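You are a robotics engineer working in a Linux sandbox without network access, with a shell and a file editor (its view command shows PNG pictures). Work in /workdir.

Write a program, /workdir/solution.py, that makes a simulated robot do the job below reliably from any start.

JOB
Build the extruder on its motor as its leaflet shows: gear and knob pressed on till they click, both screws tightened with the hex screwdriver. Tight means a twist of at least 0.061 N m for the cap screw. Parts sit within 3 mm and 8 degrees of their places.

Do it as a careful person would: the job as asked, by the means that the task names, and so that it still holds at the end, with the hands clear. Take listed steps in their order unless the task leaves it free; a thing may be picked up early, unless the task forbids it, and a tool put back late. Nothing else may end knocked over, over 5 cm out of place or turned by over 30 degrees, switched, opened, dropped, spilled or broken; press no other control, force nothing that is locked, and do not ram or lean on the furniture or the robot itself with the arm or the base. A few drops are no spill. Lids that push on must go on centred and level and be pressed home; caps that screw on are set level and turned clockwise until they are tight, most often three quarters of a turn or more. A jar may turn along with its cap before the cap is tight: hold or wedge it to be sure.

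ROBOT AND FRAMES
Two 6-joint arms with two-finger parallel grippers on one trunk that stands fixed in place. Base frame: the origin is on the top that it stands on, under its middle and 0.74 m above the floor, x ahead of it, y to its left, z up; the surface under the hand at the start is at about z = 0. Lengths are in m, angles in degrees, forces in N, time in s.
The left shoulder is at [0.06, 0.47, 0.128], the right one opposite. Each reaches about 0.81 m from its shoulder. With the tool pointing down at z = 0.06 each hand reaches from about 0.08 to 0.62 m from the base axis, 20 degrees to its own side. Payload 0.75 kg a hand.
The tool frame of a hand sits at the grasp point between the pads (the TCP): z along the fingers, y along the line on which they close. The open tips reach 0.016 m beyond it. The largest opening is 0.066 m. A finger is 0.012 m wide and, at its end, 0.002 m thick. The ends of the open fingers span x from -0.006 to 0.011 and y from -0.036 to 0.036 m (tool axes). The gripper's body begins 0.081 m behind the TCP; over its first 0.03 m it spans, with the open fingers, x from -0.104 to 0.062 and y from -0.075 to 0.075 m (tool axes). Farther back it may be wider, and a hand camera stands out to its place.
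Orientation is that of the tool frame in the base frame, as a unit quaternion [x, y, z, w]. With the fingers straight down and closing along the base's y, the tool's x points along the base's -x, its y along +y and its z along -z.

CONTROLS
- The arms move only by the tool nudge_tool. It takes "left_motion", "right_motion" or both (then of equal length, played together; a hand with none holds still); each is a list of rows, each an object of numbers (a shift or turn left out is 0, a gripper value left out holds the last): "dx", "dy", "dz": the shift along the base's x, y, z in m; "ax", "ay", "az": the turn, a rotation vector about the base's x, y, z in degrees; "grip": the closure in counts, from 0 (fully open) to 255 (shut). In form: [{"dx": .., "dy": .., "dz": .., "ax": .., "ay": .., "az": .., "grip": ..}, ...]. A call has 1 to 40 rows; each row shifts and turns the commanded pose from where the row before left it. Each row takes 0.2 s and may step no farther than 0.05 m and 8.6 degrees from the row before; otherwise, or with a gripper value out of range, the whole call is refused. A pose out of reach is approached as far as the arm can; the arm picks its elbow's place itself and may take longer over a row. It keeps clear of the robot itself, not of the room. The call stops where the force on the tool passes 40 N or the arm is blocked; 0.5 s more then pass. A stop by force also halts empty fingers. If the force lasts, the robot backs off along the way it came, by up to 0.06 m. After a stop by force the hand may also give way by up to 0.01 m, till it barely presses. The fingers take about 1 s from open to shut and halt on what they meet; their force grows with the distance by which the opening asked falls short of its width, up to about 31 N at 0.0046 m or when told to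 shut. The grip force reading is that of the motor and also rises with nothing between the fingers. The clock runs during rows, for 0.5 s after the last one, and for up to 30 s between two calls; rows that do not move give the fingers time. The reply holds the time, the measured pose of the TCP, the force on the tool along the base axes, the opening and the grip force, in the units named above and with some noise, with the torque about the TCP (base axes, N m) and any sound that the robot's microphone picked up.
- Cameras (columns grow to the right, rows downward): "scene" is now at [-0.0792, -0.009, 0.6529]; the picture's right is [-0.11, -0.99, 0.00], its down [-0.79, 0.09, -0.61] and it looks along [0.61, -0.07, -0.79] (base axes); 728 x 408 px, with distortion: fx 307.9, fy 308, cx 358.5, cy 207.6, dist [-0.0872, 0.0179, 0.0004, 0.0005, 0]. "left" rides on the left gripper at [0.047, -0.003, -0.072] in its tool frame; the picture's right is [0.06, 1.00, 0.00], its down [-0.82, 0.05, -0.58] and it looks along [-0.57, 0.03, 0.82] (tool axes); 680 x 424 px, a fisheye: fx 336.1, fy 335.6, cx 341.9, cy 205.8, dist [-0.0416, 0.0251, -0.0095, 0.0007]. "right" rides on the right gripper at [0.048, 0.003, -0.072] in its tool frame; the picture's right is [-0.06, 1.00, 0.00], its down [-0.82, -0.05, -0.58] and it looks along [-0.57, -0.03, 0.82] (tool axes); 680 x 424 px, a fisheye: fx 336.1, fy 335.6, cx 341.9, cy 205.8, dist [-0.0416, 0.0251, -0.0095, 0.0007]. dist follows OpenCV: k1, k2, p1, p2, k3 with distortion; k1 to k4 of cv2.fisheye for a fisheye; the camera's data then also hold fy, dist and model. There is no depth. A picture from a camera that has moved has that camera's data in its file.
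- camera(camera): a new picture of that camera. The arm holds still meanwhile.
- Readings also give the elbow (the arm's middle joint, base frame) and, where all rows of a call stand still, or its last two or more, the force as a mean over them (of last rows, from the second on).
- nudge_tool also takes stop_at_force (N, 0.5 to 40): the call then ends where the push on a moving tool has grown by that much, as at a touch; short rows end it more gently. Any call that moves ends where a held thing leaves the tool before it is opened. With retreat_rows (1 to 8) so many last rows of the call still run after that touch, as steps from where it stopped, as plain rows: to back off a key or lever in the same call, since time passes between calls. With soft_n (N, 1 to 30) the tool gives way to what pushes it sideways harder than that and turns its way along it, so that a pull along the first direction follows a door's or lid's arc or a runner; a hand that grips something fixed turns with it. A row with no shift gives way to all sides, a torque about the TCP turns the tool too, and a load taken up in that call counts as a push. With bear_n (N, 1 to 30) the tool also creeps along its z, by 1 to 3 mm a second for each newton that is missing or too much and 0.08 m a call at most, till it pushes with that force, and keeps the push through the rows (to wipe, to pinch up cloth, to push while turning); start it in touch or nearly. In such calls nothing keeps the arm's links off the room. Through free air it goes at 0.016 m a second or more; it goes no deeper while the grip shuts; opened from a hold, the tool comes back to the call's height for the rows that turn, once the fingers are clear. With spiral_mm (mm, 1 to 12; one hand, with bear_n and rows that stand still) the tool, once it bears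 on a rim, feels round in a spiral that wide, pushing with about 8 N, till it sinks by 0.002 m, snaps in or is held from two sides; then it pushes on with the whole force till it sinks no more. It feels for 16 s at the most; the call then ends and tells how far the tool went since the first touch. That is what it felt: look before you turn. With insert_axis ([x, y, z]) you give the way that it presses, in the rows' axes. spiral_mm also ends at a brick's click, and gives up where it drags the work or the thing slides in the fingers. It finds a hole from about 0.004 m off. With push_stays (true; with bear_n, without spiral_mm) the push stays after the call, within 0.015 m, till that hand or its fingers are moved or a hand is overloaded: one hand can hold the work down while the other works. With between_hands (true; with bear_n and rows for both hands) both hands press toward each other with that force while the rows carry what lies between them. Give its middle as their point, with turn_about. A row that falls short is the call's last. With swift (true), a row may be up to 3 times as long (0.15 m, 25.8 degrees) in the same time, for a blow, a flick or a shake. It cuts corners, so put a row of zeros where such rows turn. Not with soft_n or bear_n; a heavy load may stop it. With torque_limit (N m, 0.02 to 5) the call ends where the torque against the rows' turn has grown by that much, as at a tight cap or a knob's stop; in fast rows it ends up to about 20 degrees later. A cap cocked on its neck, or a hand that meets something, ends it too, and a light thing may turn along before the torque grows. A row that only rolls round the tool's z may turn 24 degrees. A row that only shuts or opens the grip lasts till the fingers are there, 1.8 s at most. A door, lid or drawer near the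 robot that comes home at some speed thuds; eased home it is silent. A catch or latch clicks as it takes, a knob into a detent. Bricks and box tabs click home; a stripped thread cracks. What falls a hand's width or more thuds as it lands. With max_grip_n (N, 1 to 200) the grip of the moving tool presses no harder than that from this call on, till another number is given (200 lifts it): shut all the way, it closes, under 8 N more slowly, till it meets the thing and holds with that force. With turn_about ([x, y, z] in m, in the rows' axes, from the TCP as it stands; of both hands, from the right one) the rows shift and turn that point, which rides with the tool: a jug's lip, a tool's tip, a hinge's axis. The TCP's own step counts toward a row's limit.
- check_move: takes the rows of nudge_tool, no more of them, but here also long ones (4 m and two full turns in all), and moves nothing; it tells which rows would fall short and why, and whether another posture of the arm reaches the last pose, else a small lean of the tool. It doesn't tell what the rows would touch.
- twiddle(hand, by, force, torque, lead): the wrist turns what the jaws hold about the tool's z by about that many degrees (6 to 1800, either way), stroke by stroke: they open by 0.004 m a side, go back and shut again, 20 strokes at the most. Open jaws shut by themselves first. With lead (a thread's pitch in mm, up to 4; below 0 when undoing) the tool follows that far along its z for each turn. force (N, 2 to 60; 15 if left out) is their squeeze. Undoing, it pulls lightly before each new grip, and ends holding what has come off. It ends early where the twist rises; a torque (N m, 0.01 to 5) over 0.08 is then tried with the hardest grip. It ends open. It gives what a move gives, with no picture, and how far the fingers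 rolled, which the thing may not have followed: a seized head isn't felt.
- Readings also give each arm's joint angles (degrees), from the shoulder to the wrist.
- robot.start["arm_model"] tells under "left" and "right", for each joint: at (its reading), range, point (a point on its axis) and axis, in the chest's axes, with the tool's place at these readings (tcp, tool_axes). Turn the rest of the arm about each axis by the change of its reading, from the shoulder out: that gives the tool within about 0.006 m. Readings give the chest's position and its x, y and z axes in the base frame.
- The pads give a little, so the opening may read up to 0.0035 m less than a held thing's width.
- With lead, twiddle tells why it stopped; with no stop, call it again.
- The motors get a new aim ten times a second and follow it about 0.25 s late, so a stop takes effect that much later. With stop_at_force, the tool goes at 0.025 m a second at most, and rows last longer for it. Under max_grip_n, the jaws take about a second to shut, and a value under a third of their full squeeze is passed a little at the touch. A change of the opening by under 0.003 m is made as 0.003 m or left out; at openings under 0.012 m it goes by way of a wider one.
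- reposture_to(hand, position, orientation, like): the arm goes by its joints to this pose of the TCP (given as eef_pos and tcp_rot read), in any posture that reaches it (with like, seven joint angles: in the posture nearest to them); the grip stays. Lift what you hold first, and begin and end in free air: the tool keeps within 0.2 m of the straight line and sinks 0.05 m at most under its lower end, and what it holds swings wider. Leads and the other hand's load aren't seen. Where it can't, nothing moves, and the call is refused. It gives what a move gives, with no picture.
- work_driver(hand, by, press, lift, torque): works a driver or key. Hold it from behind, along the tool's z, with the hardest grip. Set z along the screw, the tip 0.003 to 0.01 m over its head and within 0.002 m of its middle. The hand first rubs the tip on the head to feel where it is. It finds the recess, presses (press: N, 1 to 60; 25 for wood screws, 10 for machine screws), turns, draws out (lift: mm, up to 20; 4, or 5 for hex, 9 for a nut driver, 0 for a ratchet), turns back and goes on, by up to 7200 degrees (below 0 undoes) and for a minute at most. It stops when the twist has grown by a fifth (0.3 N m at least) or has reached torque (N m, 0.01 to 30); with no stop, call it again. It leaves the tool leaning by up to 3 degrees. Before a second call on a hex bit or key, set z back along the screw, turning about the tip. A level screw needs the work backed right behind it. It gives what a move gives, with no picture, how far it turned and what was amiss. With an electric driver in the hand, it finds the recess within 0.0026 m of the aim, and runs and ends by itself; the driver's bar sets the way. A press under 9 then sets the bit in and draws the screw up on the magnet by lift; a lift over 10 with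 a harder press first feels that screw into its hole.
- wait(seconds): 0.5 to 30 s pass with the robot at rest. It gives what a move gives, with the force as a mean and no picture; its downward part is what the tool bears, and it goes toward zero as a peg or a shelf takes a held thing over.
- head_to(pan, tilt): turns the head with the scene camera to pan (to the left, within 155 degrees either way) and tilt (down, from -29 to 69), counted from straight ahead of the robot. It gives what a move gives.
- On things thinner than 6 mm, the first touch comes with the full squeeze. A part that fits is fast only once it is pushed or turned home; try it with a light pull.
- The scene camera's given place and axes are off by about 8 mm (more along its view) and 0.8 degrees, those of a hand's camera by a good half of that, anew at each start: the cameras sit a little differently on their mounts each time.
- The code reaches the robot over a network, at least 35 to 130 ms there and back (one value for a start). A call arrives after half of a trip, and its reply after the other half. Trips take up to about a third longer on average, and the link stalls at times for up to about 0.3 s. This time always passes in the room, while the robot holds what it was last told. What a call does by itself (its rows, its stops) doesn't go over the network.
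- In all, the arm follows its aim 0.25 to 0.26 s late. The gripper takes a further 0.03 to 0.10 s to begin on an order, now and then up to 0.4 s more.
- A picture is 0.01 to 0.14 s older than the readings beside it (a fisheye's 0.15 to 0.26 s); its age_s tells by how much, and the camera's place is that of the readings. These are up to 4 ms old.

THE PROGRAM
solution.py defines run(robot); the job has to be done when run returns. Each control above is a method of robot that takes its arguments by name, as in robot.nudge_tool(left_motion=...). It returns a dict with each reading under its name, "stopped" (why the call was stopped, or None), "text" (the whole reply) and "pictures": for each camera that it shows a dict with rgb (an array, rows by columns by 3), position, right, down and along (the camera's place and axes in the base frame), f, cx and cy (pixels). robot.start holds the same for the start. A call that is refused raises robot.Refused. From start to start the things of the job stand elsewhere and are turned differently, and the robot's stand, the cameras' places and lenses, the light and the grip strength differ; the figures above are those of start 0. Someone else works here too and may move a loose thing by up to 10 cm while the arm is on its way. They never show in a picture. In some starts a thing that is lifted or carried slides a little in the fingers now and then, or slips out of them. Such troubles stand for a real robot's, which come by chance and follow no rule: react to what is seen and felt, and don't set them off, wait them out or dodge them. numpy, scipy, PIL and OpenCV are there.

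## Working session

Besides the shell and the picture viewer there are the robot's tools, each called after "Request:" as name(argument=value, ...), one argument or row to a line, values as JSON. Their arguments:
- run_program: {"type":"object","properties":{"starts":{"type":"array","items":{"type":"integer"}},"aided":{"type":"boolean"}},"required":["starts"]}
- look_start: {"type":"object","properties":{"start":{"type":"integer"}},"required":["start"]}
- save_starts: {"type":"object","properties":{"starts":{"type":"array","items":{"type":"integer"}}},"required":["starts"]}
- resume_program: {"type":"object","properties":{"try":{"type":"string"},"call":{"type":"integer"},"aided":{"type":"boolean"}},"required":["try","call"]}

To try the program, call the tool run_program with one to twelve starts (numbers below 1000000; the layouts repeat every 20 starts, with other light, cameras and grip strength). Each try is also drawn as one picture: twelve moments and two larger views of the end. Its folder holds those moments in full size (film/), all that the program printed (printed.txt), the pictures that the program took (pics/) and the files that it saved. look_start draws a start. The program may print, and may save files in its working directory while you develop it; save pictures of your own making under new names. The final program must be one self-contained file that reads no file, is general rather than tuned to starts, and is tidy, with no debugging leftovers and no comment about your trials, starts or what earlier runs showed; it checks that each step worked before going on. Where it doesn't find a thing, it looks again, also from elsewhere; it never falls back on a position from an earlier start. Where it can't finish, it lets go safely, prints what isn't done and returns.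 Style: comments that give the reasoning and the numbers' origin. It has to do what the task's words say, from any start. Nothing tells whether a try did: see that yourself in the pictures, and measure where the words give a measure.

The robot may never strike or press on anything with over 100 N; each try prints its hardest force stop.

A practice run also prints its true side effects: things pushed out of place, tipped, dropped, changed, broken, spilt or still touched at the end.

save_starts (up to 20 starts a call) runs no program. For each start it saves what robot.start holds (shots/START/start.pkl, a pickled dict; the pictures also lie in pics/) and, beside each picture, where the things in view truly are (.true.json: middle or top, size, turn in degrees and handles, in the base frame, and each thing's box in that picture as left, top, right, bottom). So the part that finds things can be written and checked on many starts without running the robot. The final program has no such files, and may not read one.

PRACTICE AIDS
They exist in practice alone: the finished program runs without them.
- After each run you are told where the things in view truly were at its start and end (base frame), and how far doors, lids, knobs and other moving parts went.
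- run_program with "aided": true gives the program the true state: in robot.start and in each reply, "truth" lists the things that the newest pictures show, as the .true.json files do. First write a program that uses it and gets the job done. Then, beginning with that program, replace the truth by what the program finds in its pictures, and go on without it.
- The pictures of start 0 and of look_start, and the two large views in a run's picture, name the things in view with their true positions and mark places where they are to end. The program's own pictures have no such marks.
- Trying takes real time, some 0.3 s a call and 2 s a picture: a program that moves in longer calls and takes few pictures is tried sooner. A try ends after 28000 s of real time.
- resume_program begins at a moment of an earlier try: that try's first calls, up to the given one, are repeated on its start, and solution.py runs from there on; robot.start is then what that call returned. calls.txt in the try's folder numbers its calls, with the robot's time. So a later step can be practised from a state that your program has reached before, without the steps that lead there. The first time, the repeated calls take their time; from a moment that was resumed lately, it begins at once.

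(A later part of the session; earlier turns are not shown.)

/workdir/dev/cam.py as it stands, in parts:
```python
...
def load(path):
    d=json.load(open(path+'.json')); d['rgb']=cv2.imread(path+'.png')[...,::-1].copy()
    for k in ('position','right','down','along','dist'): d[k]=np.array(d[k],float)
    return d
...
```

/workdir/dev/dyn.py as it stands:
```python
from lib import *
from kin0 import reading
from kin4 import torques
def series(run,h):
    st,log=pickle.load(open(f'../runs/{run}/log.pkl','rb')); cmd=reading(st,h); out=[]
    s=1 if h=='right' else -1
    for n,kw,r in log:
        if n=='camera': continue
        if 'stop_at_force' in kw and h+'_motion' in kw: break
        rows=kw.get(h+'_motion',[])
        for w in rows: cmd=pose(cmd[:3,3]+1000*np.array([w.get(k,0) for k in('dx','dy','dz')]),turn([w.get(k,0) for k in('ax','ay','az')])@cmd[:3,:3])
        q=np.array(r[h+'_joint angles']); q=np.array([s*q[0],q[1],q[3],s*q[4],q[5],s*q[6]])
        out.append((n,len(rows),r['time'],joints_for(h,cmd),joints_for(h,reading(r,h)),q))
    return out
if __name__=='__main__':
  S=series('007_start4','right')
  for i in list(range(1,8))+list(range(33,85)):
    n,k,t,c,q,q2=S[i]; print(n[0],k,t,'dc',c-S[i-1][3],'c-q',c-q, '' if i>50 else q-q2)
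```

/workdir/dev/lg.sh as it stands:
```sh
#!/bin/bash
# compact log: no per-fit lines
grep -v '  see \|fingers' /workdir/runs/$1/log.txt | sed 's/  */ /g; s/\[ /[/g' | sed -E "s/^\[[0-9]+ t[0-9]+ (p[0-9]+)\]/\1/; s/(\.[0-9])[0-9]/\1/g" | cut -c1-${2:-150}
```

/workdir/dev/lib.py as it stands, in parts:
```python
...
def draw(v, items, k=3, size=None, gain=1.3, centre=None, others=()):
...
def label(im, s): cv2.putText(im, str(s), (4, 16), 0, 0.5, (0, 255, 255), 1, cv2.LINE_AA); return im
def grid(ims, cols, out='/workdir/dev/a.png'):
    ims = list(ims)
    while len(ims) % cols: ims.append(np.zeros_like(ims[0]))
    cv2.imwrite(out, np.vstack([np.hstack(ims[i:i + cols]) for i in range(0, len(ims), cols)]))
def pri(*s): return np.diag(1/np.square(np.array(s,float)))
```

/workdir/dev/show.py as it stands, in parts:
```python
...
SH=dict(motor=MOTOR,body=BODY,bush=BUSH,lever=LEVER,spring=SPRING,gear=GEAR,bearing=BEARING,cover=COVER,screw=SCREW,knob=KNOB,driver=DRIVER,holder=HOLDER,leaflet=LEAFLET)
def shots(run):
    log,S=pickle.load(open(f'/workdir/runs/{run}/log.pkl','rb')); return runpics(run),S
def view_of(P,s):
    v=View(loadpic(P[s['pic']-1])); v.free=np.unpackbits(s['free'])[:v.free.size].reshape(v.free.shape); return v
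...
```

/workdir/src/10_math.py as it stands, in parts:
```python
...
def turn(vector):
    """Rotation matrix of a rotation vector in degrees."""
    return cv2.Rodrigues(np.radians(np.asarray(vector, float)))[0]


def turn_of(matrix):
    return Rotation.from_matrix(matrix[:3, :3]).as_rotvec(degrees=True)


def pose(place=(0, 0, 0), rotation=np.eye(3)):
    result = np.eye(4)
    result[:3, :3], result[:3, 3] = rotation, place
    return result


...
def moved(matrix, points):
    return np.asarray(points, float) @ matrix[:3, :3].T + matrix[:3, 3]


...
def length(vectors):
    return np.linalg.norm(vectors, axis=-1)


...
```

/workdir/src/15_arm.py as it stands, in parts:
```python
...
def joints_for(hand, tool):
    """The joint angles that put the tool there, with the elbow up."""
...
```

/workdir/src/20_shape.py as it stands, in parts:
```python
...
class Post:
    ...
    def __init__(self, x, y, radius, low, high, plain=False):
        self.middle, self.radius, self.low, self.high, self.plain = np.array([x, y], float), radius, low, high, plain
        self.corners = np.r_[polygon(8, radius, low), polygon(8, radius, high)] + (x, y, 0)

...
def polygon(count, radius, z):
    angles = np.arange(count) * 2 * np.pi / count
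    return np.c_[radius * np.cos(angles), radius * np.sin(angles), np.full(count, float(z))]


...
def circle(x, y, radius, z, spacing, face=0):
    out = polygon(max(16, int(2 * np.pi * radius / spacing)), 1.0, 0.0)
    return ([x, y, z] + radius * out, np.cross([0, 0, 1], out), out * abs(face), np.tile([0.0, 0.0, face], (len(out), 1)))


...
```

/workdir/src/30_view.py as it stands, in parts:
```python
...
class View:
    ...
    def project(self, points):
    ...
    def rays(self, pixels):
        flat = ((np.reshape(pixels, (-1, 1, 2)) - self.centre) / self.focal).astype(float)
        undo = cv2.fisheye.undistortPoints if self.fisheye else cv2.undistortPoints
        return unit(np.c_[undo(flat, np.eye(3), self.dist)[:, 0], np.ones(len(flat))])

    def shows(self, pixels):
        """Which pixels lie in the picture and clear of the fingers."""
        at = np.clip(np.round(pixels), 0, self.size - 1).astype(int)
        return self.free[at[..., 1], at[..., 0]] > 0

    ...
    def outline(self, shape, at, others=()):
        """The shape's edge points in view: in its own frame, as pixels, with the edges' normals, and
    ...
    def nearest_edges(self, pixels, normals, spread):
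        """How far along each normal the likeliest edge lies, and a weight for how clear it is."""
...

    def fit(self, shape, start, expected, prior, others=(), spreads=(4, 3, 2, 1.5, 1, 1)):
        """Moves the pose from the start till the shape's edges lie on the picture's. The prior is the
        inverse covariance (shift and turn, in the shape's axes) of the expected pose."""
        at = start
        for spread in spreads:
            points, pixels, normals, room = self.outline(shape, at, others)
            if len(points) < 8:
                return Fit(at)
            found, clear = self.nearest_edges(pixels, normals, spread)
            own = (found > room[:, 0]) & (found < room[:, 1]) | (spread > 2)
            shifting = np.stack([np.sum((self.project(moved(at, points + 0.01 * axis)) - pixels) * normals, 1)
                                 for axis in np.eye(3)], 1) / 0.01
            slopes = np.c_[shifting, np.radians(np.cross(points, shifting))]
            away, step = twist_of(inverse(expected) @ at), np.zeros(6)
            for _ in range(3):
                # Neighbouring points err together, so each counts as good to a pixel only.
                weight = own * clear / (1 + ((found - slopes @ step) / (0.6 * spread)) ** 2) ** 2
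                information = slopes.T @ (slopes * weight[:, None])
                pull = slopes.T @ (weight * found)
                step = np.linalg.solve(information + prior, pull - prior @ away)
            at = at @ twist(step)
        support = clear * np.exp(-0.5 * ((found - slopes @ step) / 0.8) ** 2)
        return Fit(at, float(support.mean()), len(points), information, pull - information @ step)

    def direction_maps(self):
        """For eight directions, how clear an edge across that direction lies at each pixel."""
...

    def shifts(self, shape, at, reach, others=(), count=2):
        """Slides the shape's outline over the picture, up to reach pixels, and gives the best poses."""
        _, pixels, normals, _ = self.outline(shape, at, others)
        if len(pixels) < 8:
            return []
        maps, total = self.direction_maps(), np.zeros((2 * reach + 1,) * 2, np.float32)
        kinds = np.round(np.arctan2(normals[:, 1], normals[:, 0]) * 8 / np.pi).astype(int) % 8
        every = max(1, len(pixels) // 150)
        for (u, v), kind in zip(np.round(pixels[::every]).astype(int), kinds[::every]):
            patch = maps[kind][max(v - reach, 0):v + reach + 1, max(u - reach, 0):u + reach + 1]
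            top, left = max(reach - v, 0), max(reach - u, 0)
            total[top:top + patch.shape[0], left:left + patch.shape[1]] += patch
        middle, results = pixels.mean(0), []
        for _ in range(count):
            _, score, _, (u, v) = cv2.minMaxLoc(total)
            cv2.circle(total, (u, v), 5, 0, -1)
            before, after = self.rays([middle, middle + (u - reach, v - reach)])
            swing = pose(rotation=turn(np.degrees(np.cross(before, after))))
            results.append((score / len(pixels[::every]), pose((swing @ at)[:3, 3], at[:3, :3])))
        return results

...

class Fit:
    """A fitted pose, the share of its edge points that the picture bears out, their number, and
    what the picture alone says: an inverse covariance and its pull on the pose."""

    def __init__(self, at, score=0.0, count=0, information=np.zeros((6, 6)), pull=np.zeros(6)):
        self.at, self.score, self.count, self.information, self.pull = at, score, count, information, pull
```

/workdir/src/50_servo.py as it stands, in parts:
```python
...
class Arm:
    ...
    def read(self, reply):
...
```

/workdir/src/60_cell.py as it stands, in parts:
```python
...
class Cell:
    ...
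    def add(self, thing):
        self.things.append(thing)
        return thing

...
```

View /workdir/dev/a.png

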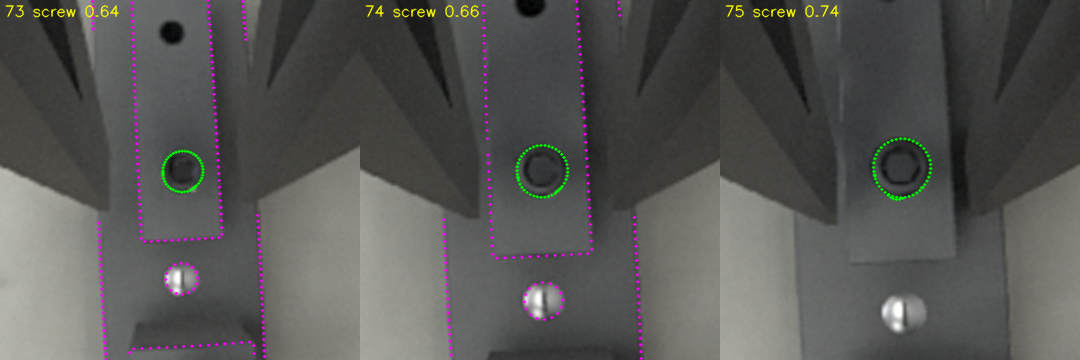

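```bash
cd /workdir; grep -A200 'PLAN screw' runs/017_start5/log.txt | grep -v 'see \(motor\|body\|lever\|cover\|holder\|driver\)' | sed 's/  */ /g; s/^\[[0-9]* t[0-9]* //' | cut -c1-120 | sed -n '25,32p;42,64p'; cd dev; python3 show.py 017_start5 68:screw:2 69:screw:2 71:screw:2 78:screw:2 79:screw:2 83:screw:2
```

```text
p70] lowered [ 1.5 -0.28 24.66 0.06 -0.66 0.07]
p71] see screw 0.45 118 [-0.59 -0.02 0.25 -0.74 0.67 -0. ]
p71] grip [ 0.18 -0.26 -0.32 1.04 1.59 0.02] doubt [0.52 0.17 0.65 0.23 0.91 0.56]
p71] settled 8 [-0.05 -0.56 0.89]
p71] lower -2.10 lag -1.79 push 0.64
p71] lowered [-2.7 -1.95 0.9 0.04 0.35 -0.09]
p72] see screw 0.30 73 [-0.45 0.27 -0.12 -0.06 -0.11 -0.01]
p72] see screw 0.52 112 [-2.66 -6.55 -0.68 0.24 -1.04 0.01]
p77] see screw 0.83 22 [ 0.15 -0.15 0.07 -0.09 -0.08 -0. ]
p77] settled 6 [ 0.74 0.35 -0.35]
p78] see screw 0.81 16 [-0.03 0.02 0.13 0.16 0.2 -0. ]
p78] grip [ 0.07 -0.05 -0. -0.04 0.04 -0.01] doubt [0.59 0.36 0.7 0.51 0.96 0.53]
p78] settled 7 [ 0.16 -0.16 -0.9 ]
p78] lower 22.02 lag 3.42 push 5.02
p78] lowered [-0.73 0.97 25.02 0.21 0.4 -0.1 ]
p79] see screw 0.84 22 [ 0.16 -0.08 0.16 -0.09 -0.06 0.01]
p79] grip [ 0.07 -0.05 -0. -0.04 0.04 -0.01] doubt [1.19 0.37 0.73 0.52 2.22 0.54]
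p79] settled 2 [ 0.33 -0.21 0.38]
p79] lower 21.70 lag 1.83 push 4.62
p79] lowered [-0.7 1.24 24.7 0.22 0.04 -0.16]
p80] see screw 0.93 20 [ 0.34 -0.25 0.11 -0.41 -0.42 0.01]
p80] grip [ 0.07 -0.05 -0. -0.04 0.04 -0.01] doubt [1.58 0.37 0.74 0.53 2.99 0.54]
p80] settled 12 [ 1.46 -0.55 1.13]
p80] lower 21.48 lag 4.05 push 7.45
p80] lowered [-1.62 2.08 24.48 0.33 0.73 -0.5 ]
p81] see screw 0.82 22 [-0.01 -0.04 0.1 -0.17 -0.09 -0. ]
p81] grip [ 0.07 -0.05 -0. -0.04 0.04 -0.01] doubt [1.89 0.38 0.77 0.54 3.59 0.55]
p81] settled 12 [ 0.22 -0.69 0.85]
p81] lower 20.19 lag 3.05 push 4.07
p81] lowered [-4.96 0.74 23.2 0.47 0.4 0.1 ]
p82] see screw 0.64 16 [ 2.11 -1.97 -0.03 -4.27 -4.34 -0. ]
```

View /workdir/dev/a.png

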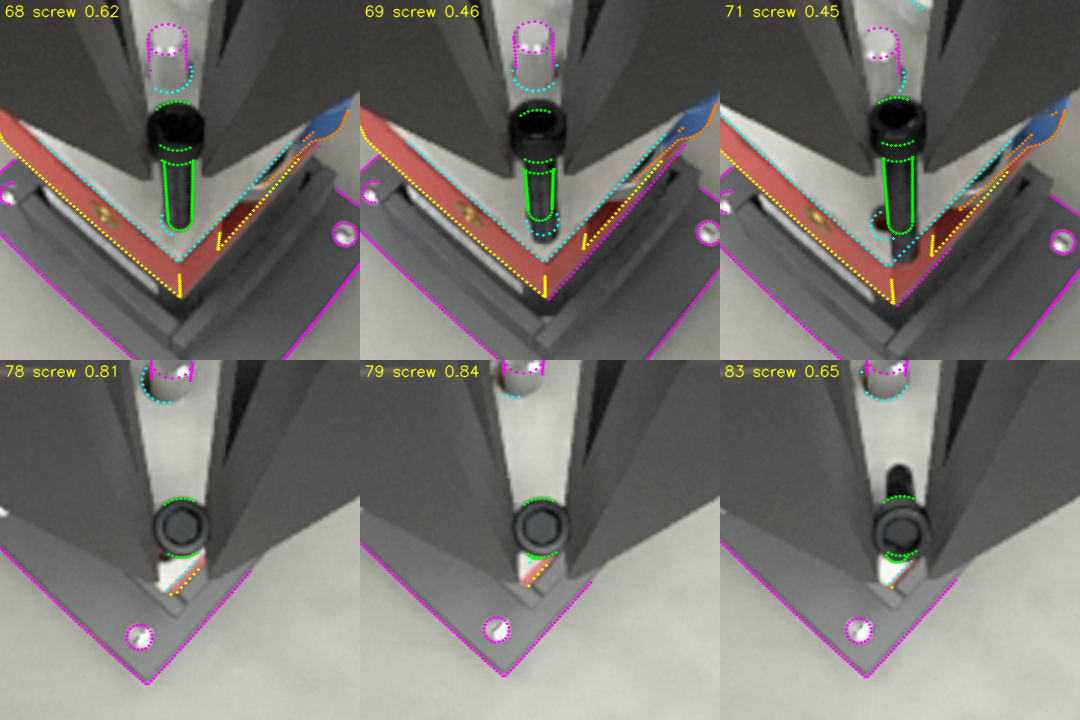

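```bash
cd /workdir/dev; cat > t2.py <<'E'
from show import *
import re
def seq(run,hand,endcall,n):
    log,S=pickle.load(open(f'../runs/{run}/log.pkl','rb'))
    J=[];cum=np.zeros(6)
    for i in range(endcall-n,endcall):
        nm,kw,r=log[i]
        at=pose(1000*np.array(r[hand+'_eef_pos']),Rotation.from_quat(r[hand+'_tcp_rot']).as_matrix()); j=joints_for(hand,at)
        rows=np.array([[1000*x[k] for k in ('dx','dy','dz')]+[x[k] for k in ('ax','ay','az')] for x in kw[hand+'_motion']]); cum+=rows.sum(0)
        J.append(np.r_[at[:3,3],j,cum[:3]])
    J=np.array(J); print(run,endcall,J.mean(0)[3:9]); print(J-J.mean(0))
for run,hand in (('017_start5','right'),('017_start14','left')):
    c=[int(l[1:4]) for l in open(f'../runs/{run}/log.txt') if 'settled 12' in l]; print(c)
    seq(run,hand,c[-4] if hand=='right' else c[-6],12)
E
python3 t2.py
```

```text
[436, 455, 555, 574]
017_start5 436 [57.47 27.85 68.44  1.93 83.83 15.25]
[[-0.5   0.16  0.82  0.11 -0.05 -0.07 -0.14  0.11  0.05 -0.67  0.03  0.27]
 [-0.7   0.16 -0.28  0.03 -0.09  0.2   0.12 -0.16 -0.07 -0.32 -0.   -0.26]
 [ 0.    0.66  0.32  0.03  0.13 -0.27  0.02  0.16  0.05 -0.05 -0.02 -0.18]
 [ 0.2   1.56  0.12  0.07  0.33 -0.56  0.02  0.25  0.09 -0.02 -0.21 -0.31]
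 [-0.6  -0.14 -0.58  0.   -0.12  0.32  0.12 -0.25  0.   -0.07 -0.71 -0.37]
 [ 0.4  -0.94 -0.48 -0.04 -0.12  0.29 -0.14 -0.17 -0.12  0.16 -0.61 -0.18]
 [-0.7  -1.14 -0.38 -0.01 -0.27  0.52  0.03 -0.23 -0.    0.04 -0.23 -0.02]
 [ 0.8   0.66 -0.28  0.02  0.22 -0.31 -0.14  0.08  0.2   0.3   0.22  0.1 ]
 [-0.2  -0.74  0.82 -0.09 -0.03 -0.11  0.16  0.34  0.07  0.03  0.05  0.19]
 [ 1.3  -0.04 -0.18 -0.14  0.16 -0.24  0.02  0.09 -0.12  0.12  0.36 -0.1 ]
 [-1.2  -0.14 -1.08  0.06 -0.18  0.51  0.12 -0.38 -0.05 -0.32  0.43 -0.05]
 [ 1.2  -0.04  1.22 -0.04  0.03 -0.29 -0.21  0.16 -0.1   0.79  0.69  0.91]]
[399, 458, 516]Traceback (most recent call last):
  File "/workdir/dev/t2.py", line 14, in <module>
    seq(run,hand,c[-4] if hand=='right' else c[-6],12)
                                             ~^^^^
IndexError: list index out of range
```

```bash
cd /workdir/dev; cat exp4.py exp5.py | cut -c1-220; cat dyn2.py | head -20 | cut -c1-200
```

```text
def run(robot):
    robot = Rec(robot)
    try: go(robot)
    finally: finish(robot)
def go(robot):
    cell = Cell(robot); arm = cell.arms[0]; cell.park(cell.arms[1])
    def N(rows, **kw):
        arm.read(robot.nudge_tool(right_motion=rows, **kw)); return arm.tips.at[:3, 3]
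    def R(d): return dict(dx=float(d[0]) / 1000, dy=float(d[1]) / 1000, dz=float(d[2]) / 1000)
    rng = np.random.default_rng(0)
    far = robot.start['right_eef_pos'][2] > 0 and abs(robot.start['truth'][0]['centre'][0] - 0.194) > 0.002
    p = np.array((366, -50, 125) if far else (300, -130, 125))
    arm.move(arm.tips, hand_pose(p, 0, 0)); az = np.degrees(np.arctan2(p[1] + 470, p[0] - 60)); B = turn((0, 0, az))
    def show(tag, E):
        E = np.array(E) @ B
        note(tag, 'sd', E.std(0)); 
        for k in range(3): note('    ', 'rtz'[k], ' '.join('%3d' % round(10 * e) for e in E[:, k]))
    for n in (20, 5, 2):
        E = []
        for i in range(8):
            N([R((0, 0, 5))] * 2); E.append(N([R((0, 0, -10 / n))] * n) - p)
        show(f'repeat {n} rows', E)
    for gain, dz, rows, wig in ((0.7, -0.5, 1, 0), (0.7, -0.5, 3, 0), (0.5, -1.5, 2, 0), (0.7, -0.5, 1, 1), (0.7, -0.25, 1, 0)):
        N([R((0, 0, 5))] * 5); a = N([R((0, 0, -2))] * 5); g = a + [*rng.normal(size=2) * 1.2, 0]; E = []
        count = int(min(15 / -dz, 30))
        for i in range(count):
            e = g - a; d = np.r_[gain * e[:2], dz] / rows
            a = N(([{'az': 1.0}, {'az': -1.0}] if wig else []) + [R(d)] * rows); g[2] += dz; E.append(a - g)
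        show(f'loop gain {gain} dz {dz} rows {rows} wig {wig}', E)
        N([R((0, 0, (-15 - count * dz) / 3))] * 3)
    for gain in (0.5, 1.0):
        E = []
        for k in range(4):
            g = a + [*rng.normal(size=2) * 0.8, 0]
            for i in range(9):
                a = N([R(np.r_[gain * (g - a)[:2], 0])]); E.append(a - g)
        show(f'level gain {gain}', E)

def run(robot):
    robot = Rec(robot)
    try: go(robot)
    finally: finish(robot)
def go(robot):
    cell = Cell(robot); arm = cell.arms[0]; cell.park(cell.arms[1])
    rng = np.random.default_rng(0)
    x = robot.start['truth'][0]['centre'][0]
    far = abs(x - 0.194) > 0.002
    p = np.array((366, -50, 135) if far else (300, -130, 135)); az = np.degrees(np.arctan2(p[1] + 470, p[0] - 60)); B = turn((0, 0, az))
    G = hand_pose(p, az + 15, 12) if far else hand_pose(p, 0, 0)
    cell.travel(arm, arm.tips, raised(G, 10)); note('travel miss', twist_of(inverse(raised(G, 10)) @ arm.tips.at))
    def show(tag, E):
        E = np.array(E) @ B
        note(tag, 'rms', np.sqrt((E[2:] ** 2).mean(0)))
        for k in range(3): note('    ', 'rtz'[k], ' '.join('%3d' % round(10 * e) for e in E[:, k]))
    def stroke(goal, height, runup, rows, gain):
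        target, above = arm.joints_at(arm.tips, goal), arm.joints_at(arm.tips, raised(goal, height))
        way = np.where(target - above > -0.1, 1.0, -1.0)
        back = target - way * np.maximum(np.abs(target - above), runup)
        mid = above + 0.3 * (target - above)
        c = [arm.aim(back, -way)] * 2 + [arm.aim(back + s * (mid - back), way) for s in (0.3, 1.0)] + [arm.aim(mid + (i + 1) / rows * (target - mid), way) for i in range(rows)]
        arm.send(c); arm.way = way
        arm.lead = arm.lead + gain * (target - arm.joints)
        return (arm.tips.at - goal)[:3, 3]
    for height, runup, rows in ((10, (0.6, 1, .8, .8, .8, 1), 3), (10, (0.6, 1, 1.5, .8, 1.5, 1), 1), (16, (1.2, 1, 2, 2, 2, 2), 2), (8, (0.3, 1, .4, .4, .4, .5), 4)):
        E = []
        for i in range(12): E.append(stroke(pose((*rng.normal(size=2) * 0.5, 0)) @ G, height, np.array(runup), rows, 1.0 if i == 0 else 0.4))
        show(f'stroke {height} {runup} {rows} lead {arm.lead} way {arm.way}', E)
    for mode in ('centre+shoulder', 'shoulder', 'line'):
        E = []
        for i in range(8):
            stroke(pose((*rng.normal(size=2) * 0.5, 0)) @ G, 10, np.array((0.6, 1, .8, .8, .8, 1)), 3, 0.4)
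            a = arm.tips.at; q = arm.joints.copy(); c = arm.command.copy()
            if mode == 'line':
                d = arm.joints_at(arm.tips, raised(a, -8)) - q
            else:
                d = np.eye(6)[1] * np.degrees(8 / length((a[:3, 3] - SHOULDERS['right'])[:2]))
            if mode[0] == 'c': c = np.where(np.arange(6) == 1, c, arm.aim(q, 0))
            pred = tool_at('right', q + d) @ TIPS
            arm.send([c + s * d for s in (0, .25, .5, .75, 1)])
            e = (arm.tips.at - pred)[:3, 3]; E.append(e)
        show(f'descent {mode}', E)
from dyn import *
W=np.full((3*300,1500,3),255,np.uint8)
for k,run in enumerate(('007_start2','007_start4','007_start6')):
    S=series(run,'right')[35:160]
    for j in range(6):
        c=np.array([s[3][j] for s in S]); q=np.array([(s[4][j]+s[5][j])/2 for s in S]); isn=np.array([s[0][0]=='n' for s in S])[1:]
        pre=(c[1:]-q[:-1]); off=np.median(c-q); dq=np.diff(q)
        for a,b,n in zip(pre-off,dq,isn):
            cv2.circle(W,(int(j*250+125+a*50),int(k*300+150-b*70)),2,(200,0,0) if n else (0,0,255),-1)
        cv2.line(W,(j*250,k*300+150),(j*250+240,k*300+150),(180,180,180)); 
        for g in (-2,-1,0,1,2): cv2.line(W,(j*250+125+g*50,k*300+10),(j*250+125+g*50,k*300+290),(200,200,200))
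        for g in (-1,1): cv2.line(W,(j*250,k*300+150+70*g),(j*250+240,k*300+150+70*g),(220,220,220))
cv2.imwrite('a.png',W)
```

```bash
cd /workdir/dev; grep -A120 'PLAN cover' ../runs/017_start14/log.txt | grep 'see motor\|lowered\|see cover\|see body' | sed 's/  */ /g; s/^\[[0-9]* t[0-9]* //' | cut -c1-90 | sed -n '4,19p;36,44p'; python3 show.py 017_start14 59:cover:1 60:cover:2 68:cover:2
```

```text
p58] see cover 0.77 147 [ 0.12 -0.37 -0.24 -0.17 0.21 0.43]
p59] see motor 0.87 48 [ 0.06 -0.46 0.16 0.03 0.02 0.04]
p59] see body 0.75 159 [-0.17 -0.28 -0.16 -0.05 -0.22 0.02]
p59] see cover 0.78 147 [-0.02 -0.33 -0.32 0.02 0.03 0.07]
p60] see motor 0.87 56 [ 0.15 -0.16 -0.02 0.02 0.03 0.02]
p60] see body 0.67 137 [-0.09 -0.14 0.02 -0.04 -0.14 0.02]
p60] see cover 0.79 146 [-0.03 -0.36 -0.28 -0.01 -0.03 0.05]
p60] lowered [ 0.07 -0.1 16.56 -0.7 -0.38 -0.01]
p61] see motor 0.86 55 [-0.08 -0.26 0.05 0.03 0.07 0.06]
p61] see body 0.70 133 [-0.16 -0.35 0.03 -0.01 -0.14 -0.16]
p61] see cover 0.79 146 [-0.02 -0.32 -0.25 0.03 -0.01 0.03]
p61] lowered [ 0.49 -2.62 17.27 -0.74 -0.08 0.16]
p62] see motor 0.85 48 [-0.01 0.11 -0.11 -0.02 0.04 0.03]
p62] see body 0.73 149 [-0.12 -0.23 -0.23 -0.05 -0.15 -0.07]
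p62] see cover 0.78 146 [-0.03 -0.31 -0.22 -0.04 -0.02 0.01]
p62] lowered [ 1.29 0.24 6.54 -0.48 -0.41 0.28]
p67] see motor 0.82 62 [ 0.05 0.23 -0.14 -0.03 0.01 -0.01]
p67] see body 0.70 143 [ 0.07 -0.12 -0.26 -0.07 -0.09 -0.05]
p67] see cover 0.79 146 [-0.05 -0.18 -0.16 0.12 0.08 -0.01]
p67] lowered [ 1.63 -0.05 6.79 -0.61 -0.23 -0.01]
p68] see motor 0.87 53 [-0.13 -0.28 0.07 0.04 0.06 0.04]
p68] see body 0.73 137 [-0.06 -0.32 -0.07 0.01 -0.04 -0.01]
p68] see cover 0.78 146 [-0.03 -0.21 -0.14 -0.06 -0.01 0. ]
p68] lowered [ 0.15 -0.23 16.75 -0.16 -0.23 -0.08]
p69] see motor 0.86 53 [ 0.15 0.02 -0.07 -0.01 0.02 0.02]
```

View /workdir/dev/a.png

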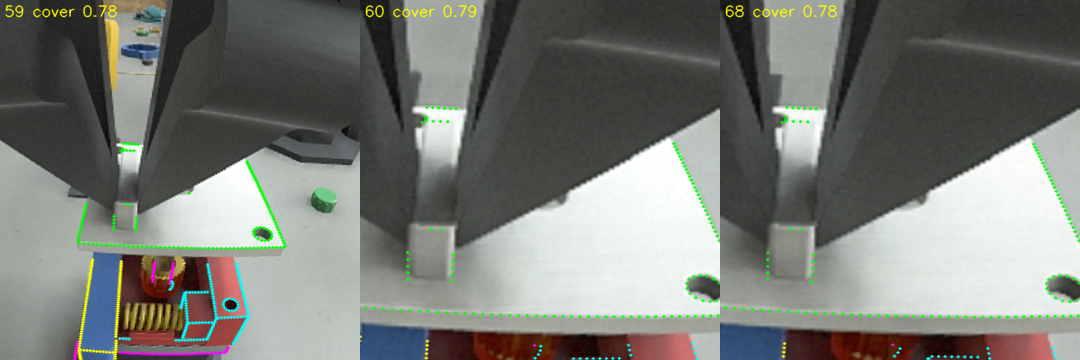

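```bash
cd /workdir/dev; dev=1; ./lg.sh 017_start5 130 | tail -14 | grep -v settled; cat > t1.py <<'E'
from show import *
def scores(v,shape,at,others):
    points,pixels,normals,room=v.outline(shape,at,others); found,clear=v.nearest_edges(pixels,normals,1)
    sup=clear*np.exp(-0.5*(found/0.8)**2); w=1/((normals@normals.T)**8).sum(1)
    return sup.mean(), (sup*w).sum()/w.sum()
ims=[]
for run,name,pics,rng in (('017_start5','screw',(68,69,70,71),40),('015_start0','body',(13,14),80)):
    P,S=shots(run)
    ref=[s for s in S if s['name']==name and s['pic']==(68 if name=='screw' else 12)][0]['fit']
    for n in pics:
        s=[s for s in S if s['name']==name and s['pic']==n][0]; v=view_of(P,s); sh=SH[name]
        c=moved(ref,(0,0,33) if name=='screw' else (-23.3,0,14)); ax=np.array([1,0.06*(1 if name=='body' else -1)*-1,0.]); out=[]
        for a in range(-rng,rng+1,3):
            at=pose(c,turn(a*ax))@pose(-c)@ref
            for sc,q in v.shifts(sh,at,8,count=1):
                f=v.fit(sh,q,at,pri(2,2,1.5,2,2,2)); out.append((a,*scores(v,sh,f.at,()),f.at,sc))
        b1=max(out,key=lambda o:o[1]); b2=max(out,key=lambda o:o[2]); z=[o for o in out if abs(o[0])<=1 or o[0]==1][0]
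        print(n,'plain',b1[0],np.round(b1[1:3],2),'balanced',b2[0],np.round(b2[1:3],2),'at0',np.round(z[1:3],2),'shift best',max(out,key=lambda o:o[4])[0])
        ims.append(label(draw(v,[(sh,b2[3])],k=2 if name=='screw' else 1,size=120 if name=='screw' else 240),n))
grid(ims,6)
E
python3 t1.py
```

```text
p105 lowered [0.1 0.0 3.1 0.1 0.1 0.0]
p106 placed knob True [0.7 0.0 1.4 -0. 0.0 0. ]
p107 before press [0.7 0.0 88.2 0.0 0.0 15. ]
p107 lower 2.0 lag 2.0 push 8.5
p107 pressed 18 [0.6 0.0 -2.9 -0.8 0.0 0.2] [-1.3 -2.2 17.5 ] None
p108 before press [0.6 -0.1 88.3 0.0 0.0 15. ]
p108 lower 2.0 lag 2.0 push 8.3
p108 pressed 24 [-0.1 0.2 -2.9 -1.3 -0.3 -0.1 ] [-2.3 -3.9 21.7] None
p109 before press [0.7 -0.1 88.3 0.0 0.1 15. ]
p109 lower 2.2 lag 2.2 push 7.7
p109 pressed 30 [0.5 -0. -2.7 -1.9 -0.5 0.1] [-3.4 -5.9 27. ] None
68 plain -10 [0.65 0.49] balanced 8 [0.59 0.59] at0 [0.62 0.53] shift best -1
69 plain -34 [0.58 0.56] balanced 11 [0.56 0.58] at0 [0.5  0.43] shift best 2
70 plain -34 [0.59 0.59] balanced 8 [0.59 0.6 ] at0 [0.44 0.4 ] shift best 8
71 plain 26 [0.58 0.55] balanced 11 [0.55 0.62] at0 [0.37 0.3 ] shift best 14
13 plain -71 [0.42 0.29] balanced -53 [0.37 0.32] at0 [0.22 0.17] shift best -50
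14 plain -71 [0.31 0.22] balanced -80 [0.12 0.49] at0 [0.1 0.1] shift best 22
```

View /workdir/dev/a.png

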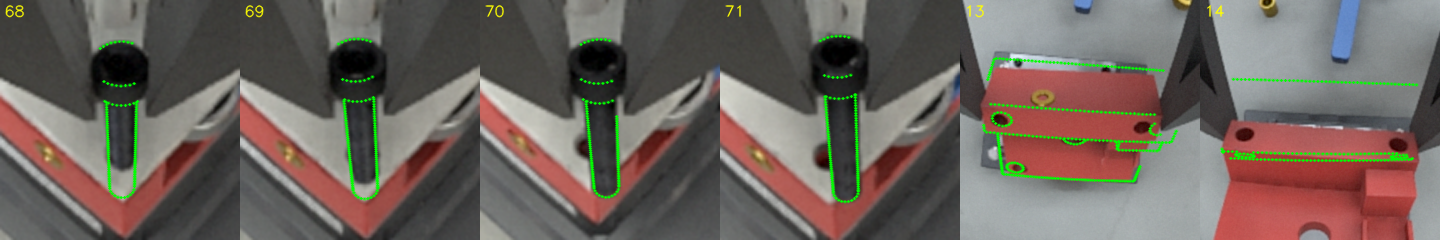

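```bash
cd /workdir/dev; cat > col.py <<'E'
from show import *
def sil(v,shape,at):
    m=np.zeros(v.free.shape,np.uint8)
    for s in shape.solids: cv2.fillConvexPoly(m,cv2.convexHull(np.round(v.project(moved(at,s.corners))).clip(-2000,2000).astype(np.int32)),1)
    return m
from collections import defaultdict
D=defaultdict(list)
for run in ('012_start0','013_start14','014_start0','015_start14','016_start5','017_start5','017_start14','016_start14'):
    P,S=shots(run); done=set(); T=[]
    for s in S:
        if s['score']<0.42 or s['count']<40 or (s['pic'],s['name']) in done: continue
        z=(s['camera']@s['fit'])[2,3]; held=s['name'] in s.get('held',[])
        if not(held or z<8): continue
        if sum(1 for d in done if d[1]==s['name'])>5: continue
        done.add((s['pic'],s['name'])); v=view_of(P,s)
        g=np.mgrid[4:680:8,4:424:8].reshape(2,-1).T; g=g[v.shows(g)]; r=v.rays(g)@s['camera'][:3,:3].T
        hit=s['camera'][:3,3]+r*(-s['camera'][2,3]/np.minimum(r[:,2],-1e-3))[:,None]; g=g[(np.abs(hit[:,0]-280)<220)&(np.abs(hit[:,1])<400)]
        tab=np.median(v.smooth[g[:,1],g[:,0]],0); T.append(tab)
        m=cv2.erode(sil(v,SH[s['name']],s['fit']),np.ones((3,3),np.uint8))&v.free
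        c=np.log((v.smooth[m>0]+5)/(tab+5))
        if len(c)>20: D[s['name']+('*' if held else '')].append(np.percentile(np.c_[c[:,0]-c[:,1],c[:,2]-c[:,1],c.mean(1)],(15,50,85),axis=0).T.ravel())
    print(run,np.percentile(T,(5,50,95),axis=0).round().ravel())
for k in sorted(D):
    a=np.array(D[k]); print(f'{k:9s}',len(a),np.median(a,0).reshape(3,3).round(2).tolist(),'med range',np.c_[a[:,1::3].min(0),a[:,1::3].max(0)].round(2).tolist())
E
python3 col.py
```

```text
Traceback (most recent call last):
  File "/workdir/dev/col.py", line 11, in <module>
    if s['score']<0.42 or s['count']<40 or (s['pic'],s['name']) in done: continue
                          ~^^^^^^^^^
KeyError: 'count'
```

```bash
cd /workdir/dev; sed -i "s/s\['count'\]<40/s.get('count',99)<40/" col.py; python3 col.py
```

```text
012_start0 [140. 142. 134. 150. 156. 152. 166. 165. 165.]
013_start14 [107. 117. 111. 128. 136. 134. 151. 157. 151.]
014_start0 [114. 119. 118. 141. 145. 140. 157. 160. 158.]
015_start14 [105. 110. 107. 125. 137. 134. 149. 155. 150.]
016_start5 [111. 103.  96. 141. 138. 130. 170. 170. 159.]
017_start5 [112.  97.  90. 141. 137. 128. 172. 167. 155.]
017_start14 [105. 111. 110. 128. 136. 135. 150. 158. 153.]
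016_start14 [101. 111. 108. 126. 137. 134. 149. 155. 150.]
bearing   21 [[-0.02, 0.01, 0.03], [0.01, 0.03, 0.05], [-1.22, -0.5, 0.23]] med range [[0.0, 0.02], [0.02, 0.04], [-0.67, -0.4]]
bearing*  21 [[-0.05, -0.02, 0.02], [0.01, 0.04, 0.06], [-1.34, -0.67, -0.08]] med range [[-0.05, 0.02], [0.0, 0.06], [-1.07, -0.34]]
body      24 [[0.65, 0.85, 1.01], [-0.03, 0.01, 0.05], [-0.97, -0.52, -0.23]] med range [[0.52, 0.89], [-0.05, 0.18], [-0.62, -0.03]]
body*     24 [[0.82, 0.96, 1.11], [-0.07, -0.03, -0.0], [-1.16, -0.77, -0.42]] med range [[0.57, 1.02], [-0.05, 0.16], [-1.0, -0.05]]
bush      20 [[0.21, 0.26, 0.32], [-1.11, -0.85, -0.52], [-1.89, -0.99, -0.64]] med range [[0.24, 0.3], [-1.09, -0.79], [-1.1, -0.85]]
bush*     9 [[0.21, 0.26, 0.59], [-1.19, -0.92, -0.66], [-1.71, -1.1, -0.79]] med range [[0.24, 0.57], [-1.22, -0.75], [-1.45, -0.94]]
cover     21 [[-0.01, -0.0, 0.0], [0.01, 0.02, 0.03], [-0.05, 0.3, 0.45]] med range [[-0.06, 0.01], [0.01, 0.1], [0.14, 0.41]]
cover*    21 [[-0.01, -0.0, 0.01], [-0.01, 0.02, 0.03], [-0.14, 0.32, 0.48]] med range [[-0.04, 0.01], [-0.02, 0.05], [0.05, 0.43]]
driver    9 [[0.16, 0.19, 0.2], [-1.17, -1.05, -0.66], [-0.39, -0.35, -0.21]] med range [[0.14, 0.22], [-1.18, -0.96], [-0.5, -0.11]]
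driver*   6 [[0.18, 0.25, 0.27], [-1.19, -0.96, -0.41], [-1.07, -0.82, -0.62]] med range [[0.18, 0.25], [-1.19, -0.93], [-0.84, -0.54]]
gear      14 [[0.19, 0.26, 0.29], [-1.05, -0.94, -0.46], [-1.85, -0.69, -0.5]] med range [[0.25, 0.26], [-0.97, -0.86], [-1.12, -0.6]]
gear*     17 [[0.22, 0.31, 0.58], [-1.14, -0.97, -0.51], [-1.51, -1.22, -0.85]] med range [[0.25, 0.33], [-1.02, -0.88], [-1.51, -0.87]]
holder    28 [[-0.04, -0.02, 0.01], [0.05, 0.08, 0.1], [-1.07, -0.77, -0.55]] med range [[-0.06, -0.02], [0.06, 0.11], [-0.84, -0.38]]
knob      3 [[-0.67, -0.64, -0.61], [-0.48, -0.46, -0.44], [-0.72, -0.61, -0.52]] med range [[-0.66, -0.63], [-0.49, -0.45], [-0.67, -0.4]]
knob*     3 [[-0.65, -0.62, -0.59], [-0.46, -0.44, -0.41], [-0.86, -0.74, -0.51]] med range [[-0.66, -0.62], [-0.48, -0.44], [-0.81, -0.74]]
lever     20 [[-0.48, -0.39, -0.28], [0.42, 0.47, 0.53], [-1.01, -0.29, -0.01]] med range [[-0.44, -0.37], [0.46, 0.53], [-0.7, -0.17]]
lever*    21 [[-0.51, -0.41, -0.24], [0.39, 0.46, 0.52], [-0.98, -0.36, -0.07]] med range [[-0.51, -0.31], [0.42, 0.52], [-0.68, -0.1]]
motor     48 [[-0.04, -0.02, -0.0], [0.04, 0.06, 0.08], [-1.22, -0.56, 0.21]] med range [[-0.04, -0.01], [0.05, 0.08], [-0.85, -0.08]]
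screw     21 [[-0.06, -0.02, 0.01], [0.06, 0.1, 0.14], [-2.12, -1.43, -0.92]] med range [[-0.05, -0.0], [0.08, 0.11], [-1.6, -1.18]]
screw*    15 [[-0.07, -0.03, 0.03], [0.02, 0.09, 0.14], [-2.97, -1.71, -1.21]] med range [[-0.04, -0.0], [0.06, 0.1], [-1.92, -1.5]]
spring    15 [[0.17, 0.21, 0.24], [-1.27, -0.97, -0.66], [-1.03, -0.61, -0.25]] med range [[0.2, 0.21], [-1.04, -0.9], [-0.79, -0.45]]
spring*   17 [[0.12, 0.18, 0.23], [-1.29, -0.84, -0.35], [-1.05, -0.63, -0.26]] med range [[0.16, 0.27], [-1.01, -0.69], [-0.97, -0.5]]
```

```bash
cd /workdir; python3 - <<'E'
p='src/20_shape.py'; s=open(p).read()
s=s.replace("np.r_[polygon(8, radius, low), polygon(8, radius, high)]","np.r_[polygon(12, radius, low), polygon(12, radius, high)]")
open(p,'w').write(s)
p='src/30_view.py'; s=open(p).read()
a=s.index("    def shifts(self"); b=s.index("class Fit:")
s=s[:a]+'''    def silhouette(self, shape, at):
        mask = np.zeros_like(self.free)
        for solid in shape.solids:
            pixels = np.clip(self.project(moved(at, solid.corners)), -2000, 2000)
            cv2.fillConvexPoly(mask, cv2.convexHull(np.int32(16 * pixels)), 1, shift=4)
        return mask

    def shifts(self, shape, at, reach, others, paint, count=2):
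        """Slides the shape over the picture, up to reach pixels, and gives the poses at which its
        outline lies best on edges and its silhouette takes in most of the paint."""
        _, pixels, normals, _ = self.outline(shape, at, others)
        if len(pixels) < 8:
            return []
        maps, total = self.direction_maps(), np.zeros((2 * reach + 1,) * 2, np.float32)
        kinds = np.round(np.arctan2(normals[:, 1], normals[:, 0]) * 8 / np.pi).astype(int) % 8
        every = max(1, len(pixels) // 150)
        for (u, v), kind in zip(np.round(pixels[::every]).astype(int), kinds[::every]):
            patch = maps[kind][max(v - reach, 0):v + reach + 1, max(u - reach, 0):u + reach + 1]
            top, left = max(reach - v, 0), max(reach - u, 0)
            total[top:top + patch.shape[0], left:left + patch.shape[1]] += patch
        total /= len(pixels[::every])
        if paint is not None:
            mask = self.silhouette(shape, at)
            u, v, width, height = cv2.boundingRect(mask)
            if width:
                around = np.pad(paint, reach)[v:v + height + 2 * reach, u:u + width + 2 * reach]
                total += cv2.matchTemplate(around, np.float32(mask[v:v + height, u:u + width]), cv2.TM_CCORR)
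        middle, results = pixels.mean(0), []
        for _ in range(count):
            _, score, _, (u, v) = cv2.minMaxLoc(total)
            cv2.circle(total, (u, v), 5, -9, -1)
            before, after = self.rays([middle, middle + (u - reach, v - reach)])
            swing = pose(rotation=turn(np.degrees(np.cross(before, after))))
            results.append((score, pose((swing @ at)[:3, 3], at[:3, :3])))
        return results

    def find(self, shape, starts, prior, reach, others=(), paint=None):
        """The best fit that any of the starting poses leads to."""
        leads = [(at, at) for at in starts]
        spreads = (2, 1.5, 1, 1)
        if reach > 3 or len(starts) > 1:
            found = [(score, at, start) for start in starts for score, at in self.shifts(shape, start, int(np.clip(reach, 6, 80)), others, paint)]
            leads = [lead[1:] for lead in sorted(found, key=lambda lead: -lead[0])[:3 + min(len(starts) // 2, 5)]]
            spreads = (3, 2.5) + spreads
        fits = [self.fit(shape, at, start, prior, others, spreads) for at, start in leads]
        for fit in fits * (paint is not None):
            fit.match = float(np.sum(paint * self.silhouette(shape, fit.at)))
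        return max(fits, key=Fit.merit, default=Fit(starts[0]))


'''+s[b:]
s=s.replace("def fit(self, shape, start, expected, prior, others=(), spreads=(4, 3, 2, 1.5, 1, 1)):","def fit(self, shape, start, expected, prior, others, spreads):")
a=s.index("class Fit:")
s=s[:a]+'''class Fit:
    """A fitted pose, the share of its edge points that the picture bears out, their number, and
    what the picture alone says: an inverse covariance and its pull on the pose. The match is 1
    if the whole silhouette has the thing's colour, and -1 if none of it has."""

    def __init__(self, at, score=0.0, count=0, information=np.zeros((6, 6)), pull=np.zeros(6)):
        self.at, self.score, self.count, self.information, self.pull, self.match = at, score, count, information, pull, 0.0

    def merit(self):
        return self.score + self.match


def tint_of(rgb, table):
    """Colours against the table's, as logarithms: red over green, blue over green, and brightness."""
    red, green, blue = np.moveaxis(np.log((rgb + 5) / (table + 5)), -1, 0)
    return np.stack([red - green, blue - green, (red + green + blue) / 3], -1)


def likeness(tint, colour):
    """From -1 to 1, how much each tint is of that colour, with 0 halfway from the table's."""
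    colour = np.array(colour)
    share = tint @ colour / (colour @ colour)
    astray = length(tint[..., :2] - share[..., None] * colour[:2]) / (0.25 + 0.2 * np.abs(share) * length(colour[:2]))
    return np.float32(2 * np.clip(2 * share - 0.5, 0, 1) * np.exp(-astray ** 4) - 1)
'''
open(p,'w').write(s)
E
cd dev; cat > t1.py <<'E'
from show import *
def tint(v,cam):
    g=np.mgrid[4:680:8,4:424:8].reshape(2,-1).T; g=g[v.shows(g)]; r=v.rays(g)@cam[:3,:3].T
    hit=cam[:3,3]+r*(-cam[2,3]/np.minimum(r[:,2],-1e-3))[:,None]; g=g[(np.abs(hit[:,0]-280)<220)&(np.abs(hit[:,1])<400)]
    c=v.smooth[g[:,1],g[:,0]]; c=c[np.ptp(c,axis=1)<0.2*c.mean(1)]
    return tint_of(v.smooth,np.median(c,0))
ims=[]
for run,name,pics,rng,col in (('017_start5','screw',(68,69,70,71,83),40,(0,0,-1.7)),('015_start0','body',(13,14,20),80,(.9,0,0))):
    P,S=shots(run)
    for n in pics:
        ref=[s for s in S if s['name']==name and s['pic']==((68 if n<80 else 78) if name=='screw' else 12)][0]['fit']
        s=[s for s in S if s['name']==name and s['pic']==n][0]; v=view_of(P,s); sh=SH[name]
        c=moved(ref,(0,0,33) if name=='screw' else (-23.3,0,14)); ax=np.array([1,0.06*(1 if name=='body' else -1)*-1,0.])
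        q=likeness(tint(v,s['camera']),col)*v.free; paint=q/np.float32(np.sum(v.silhouette(sh,ref)*v.free))
        t=time.time(); starts=[pose(c,turn(a*ax))@pose(-c)@ref for a in range(-rng,rng+1,3)]
        f=v.find(sh,starts,pri(2,2,2,2,2,2),12,paint=paint)
        print(n,round(f.score,2),round(f.match,2),turn_of(f.at[:3,:3]@ref[:3,:3].T),round(time.time()-t,1))
        k=2 if name=='screw' else 1; cen=v.project(moved(f.at,sh.middle))
        a=label(draw(v,[(sh,f.at)],k=k,size=160//k,centre=cen) if k==2 else cv2.resize(draw(v,[(sh,f.at)],k=1,size=320,centre=cen),(160,160),interpolation=cv2.INTER_AREA),n)
        v.rgb=np.uint8(127+127*q)[...,None].repeat(3,2); ims.append(np.vstack([a,cv2.resize(draw(v,[],k=k,size=80 if k==2 else 320,centre=cen,gain=1),(160,160))]))
grid(ims,8)
E
python3 t1.py
```

```text
68 0.59 0.78 [-1.13 -0.37 -0.04] 0.2
69 0.53 0.94 [ 4.31 -1.21 -0.69] 0.1
70 0.61 1.01 [ 9.54 -0.92 -1.11] 0.1
71 0.58 1.07 [12.77 -0.81 -0.99] 0.1
83 0.65 1.26 [-24.07  -1.33   0.04] 0.1
13 0.41 0.4 [-50.38   1.17   1.15] 0.3
14 0.23 0.86 [31.53 -4.49  1.25] 0.3
20 0.24 0.87 [32.95 -4.26  1.27] 0.3
```

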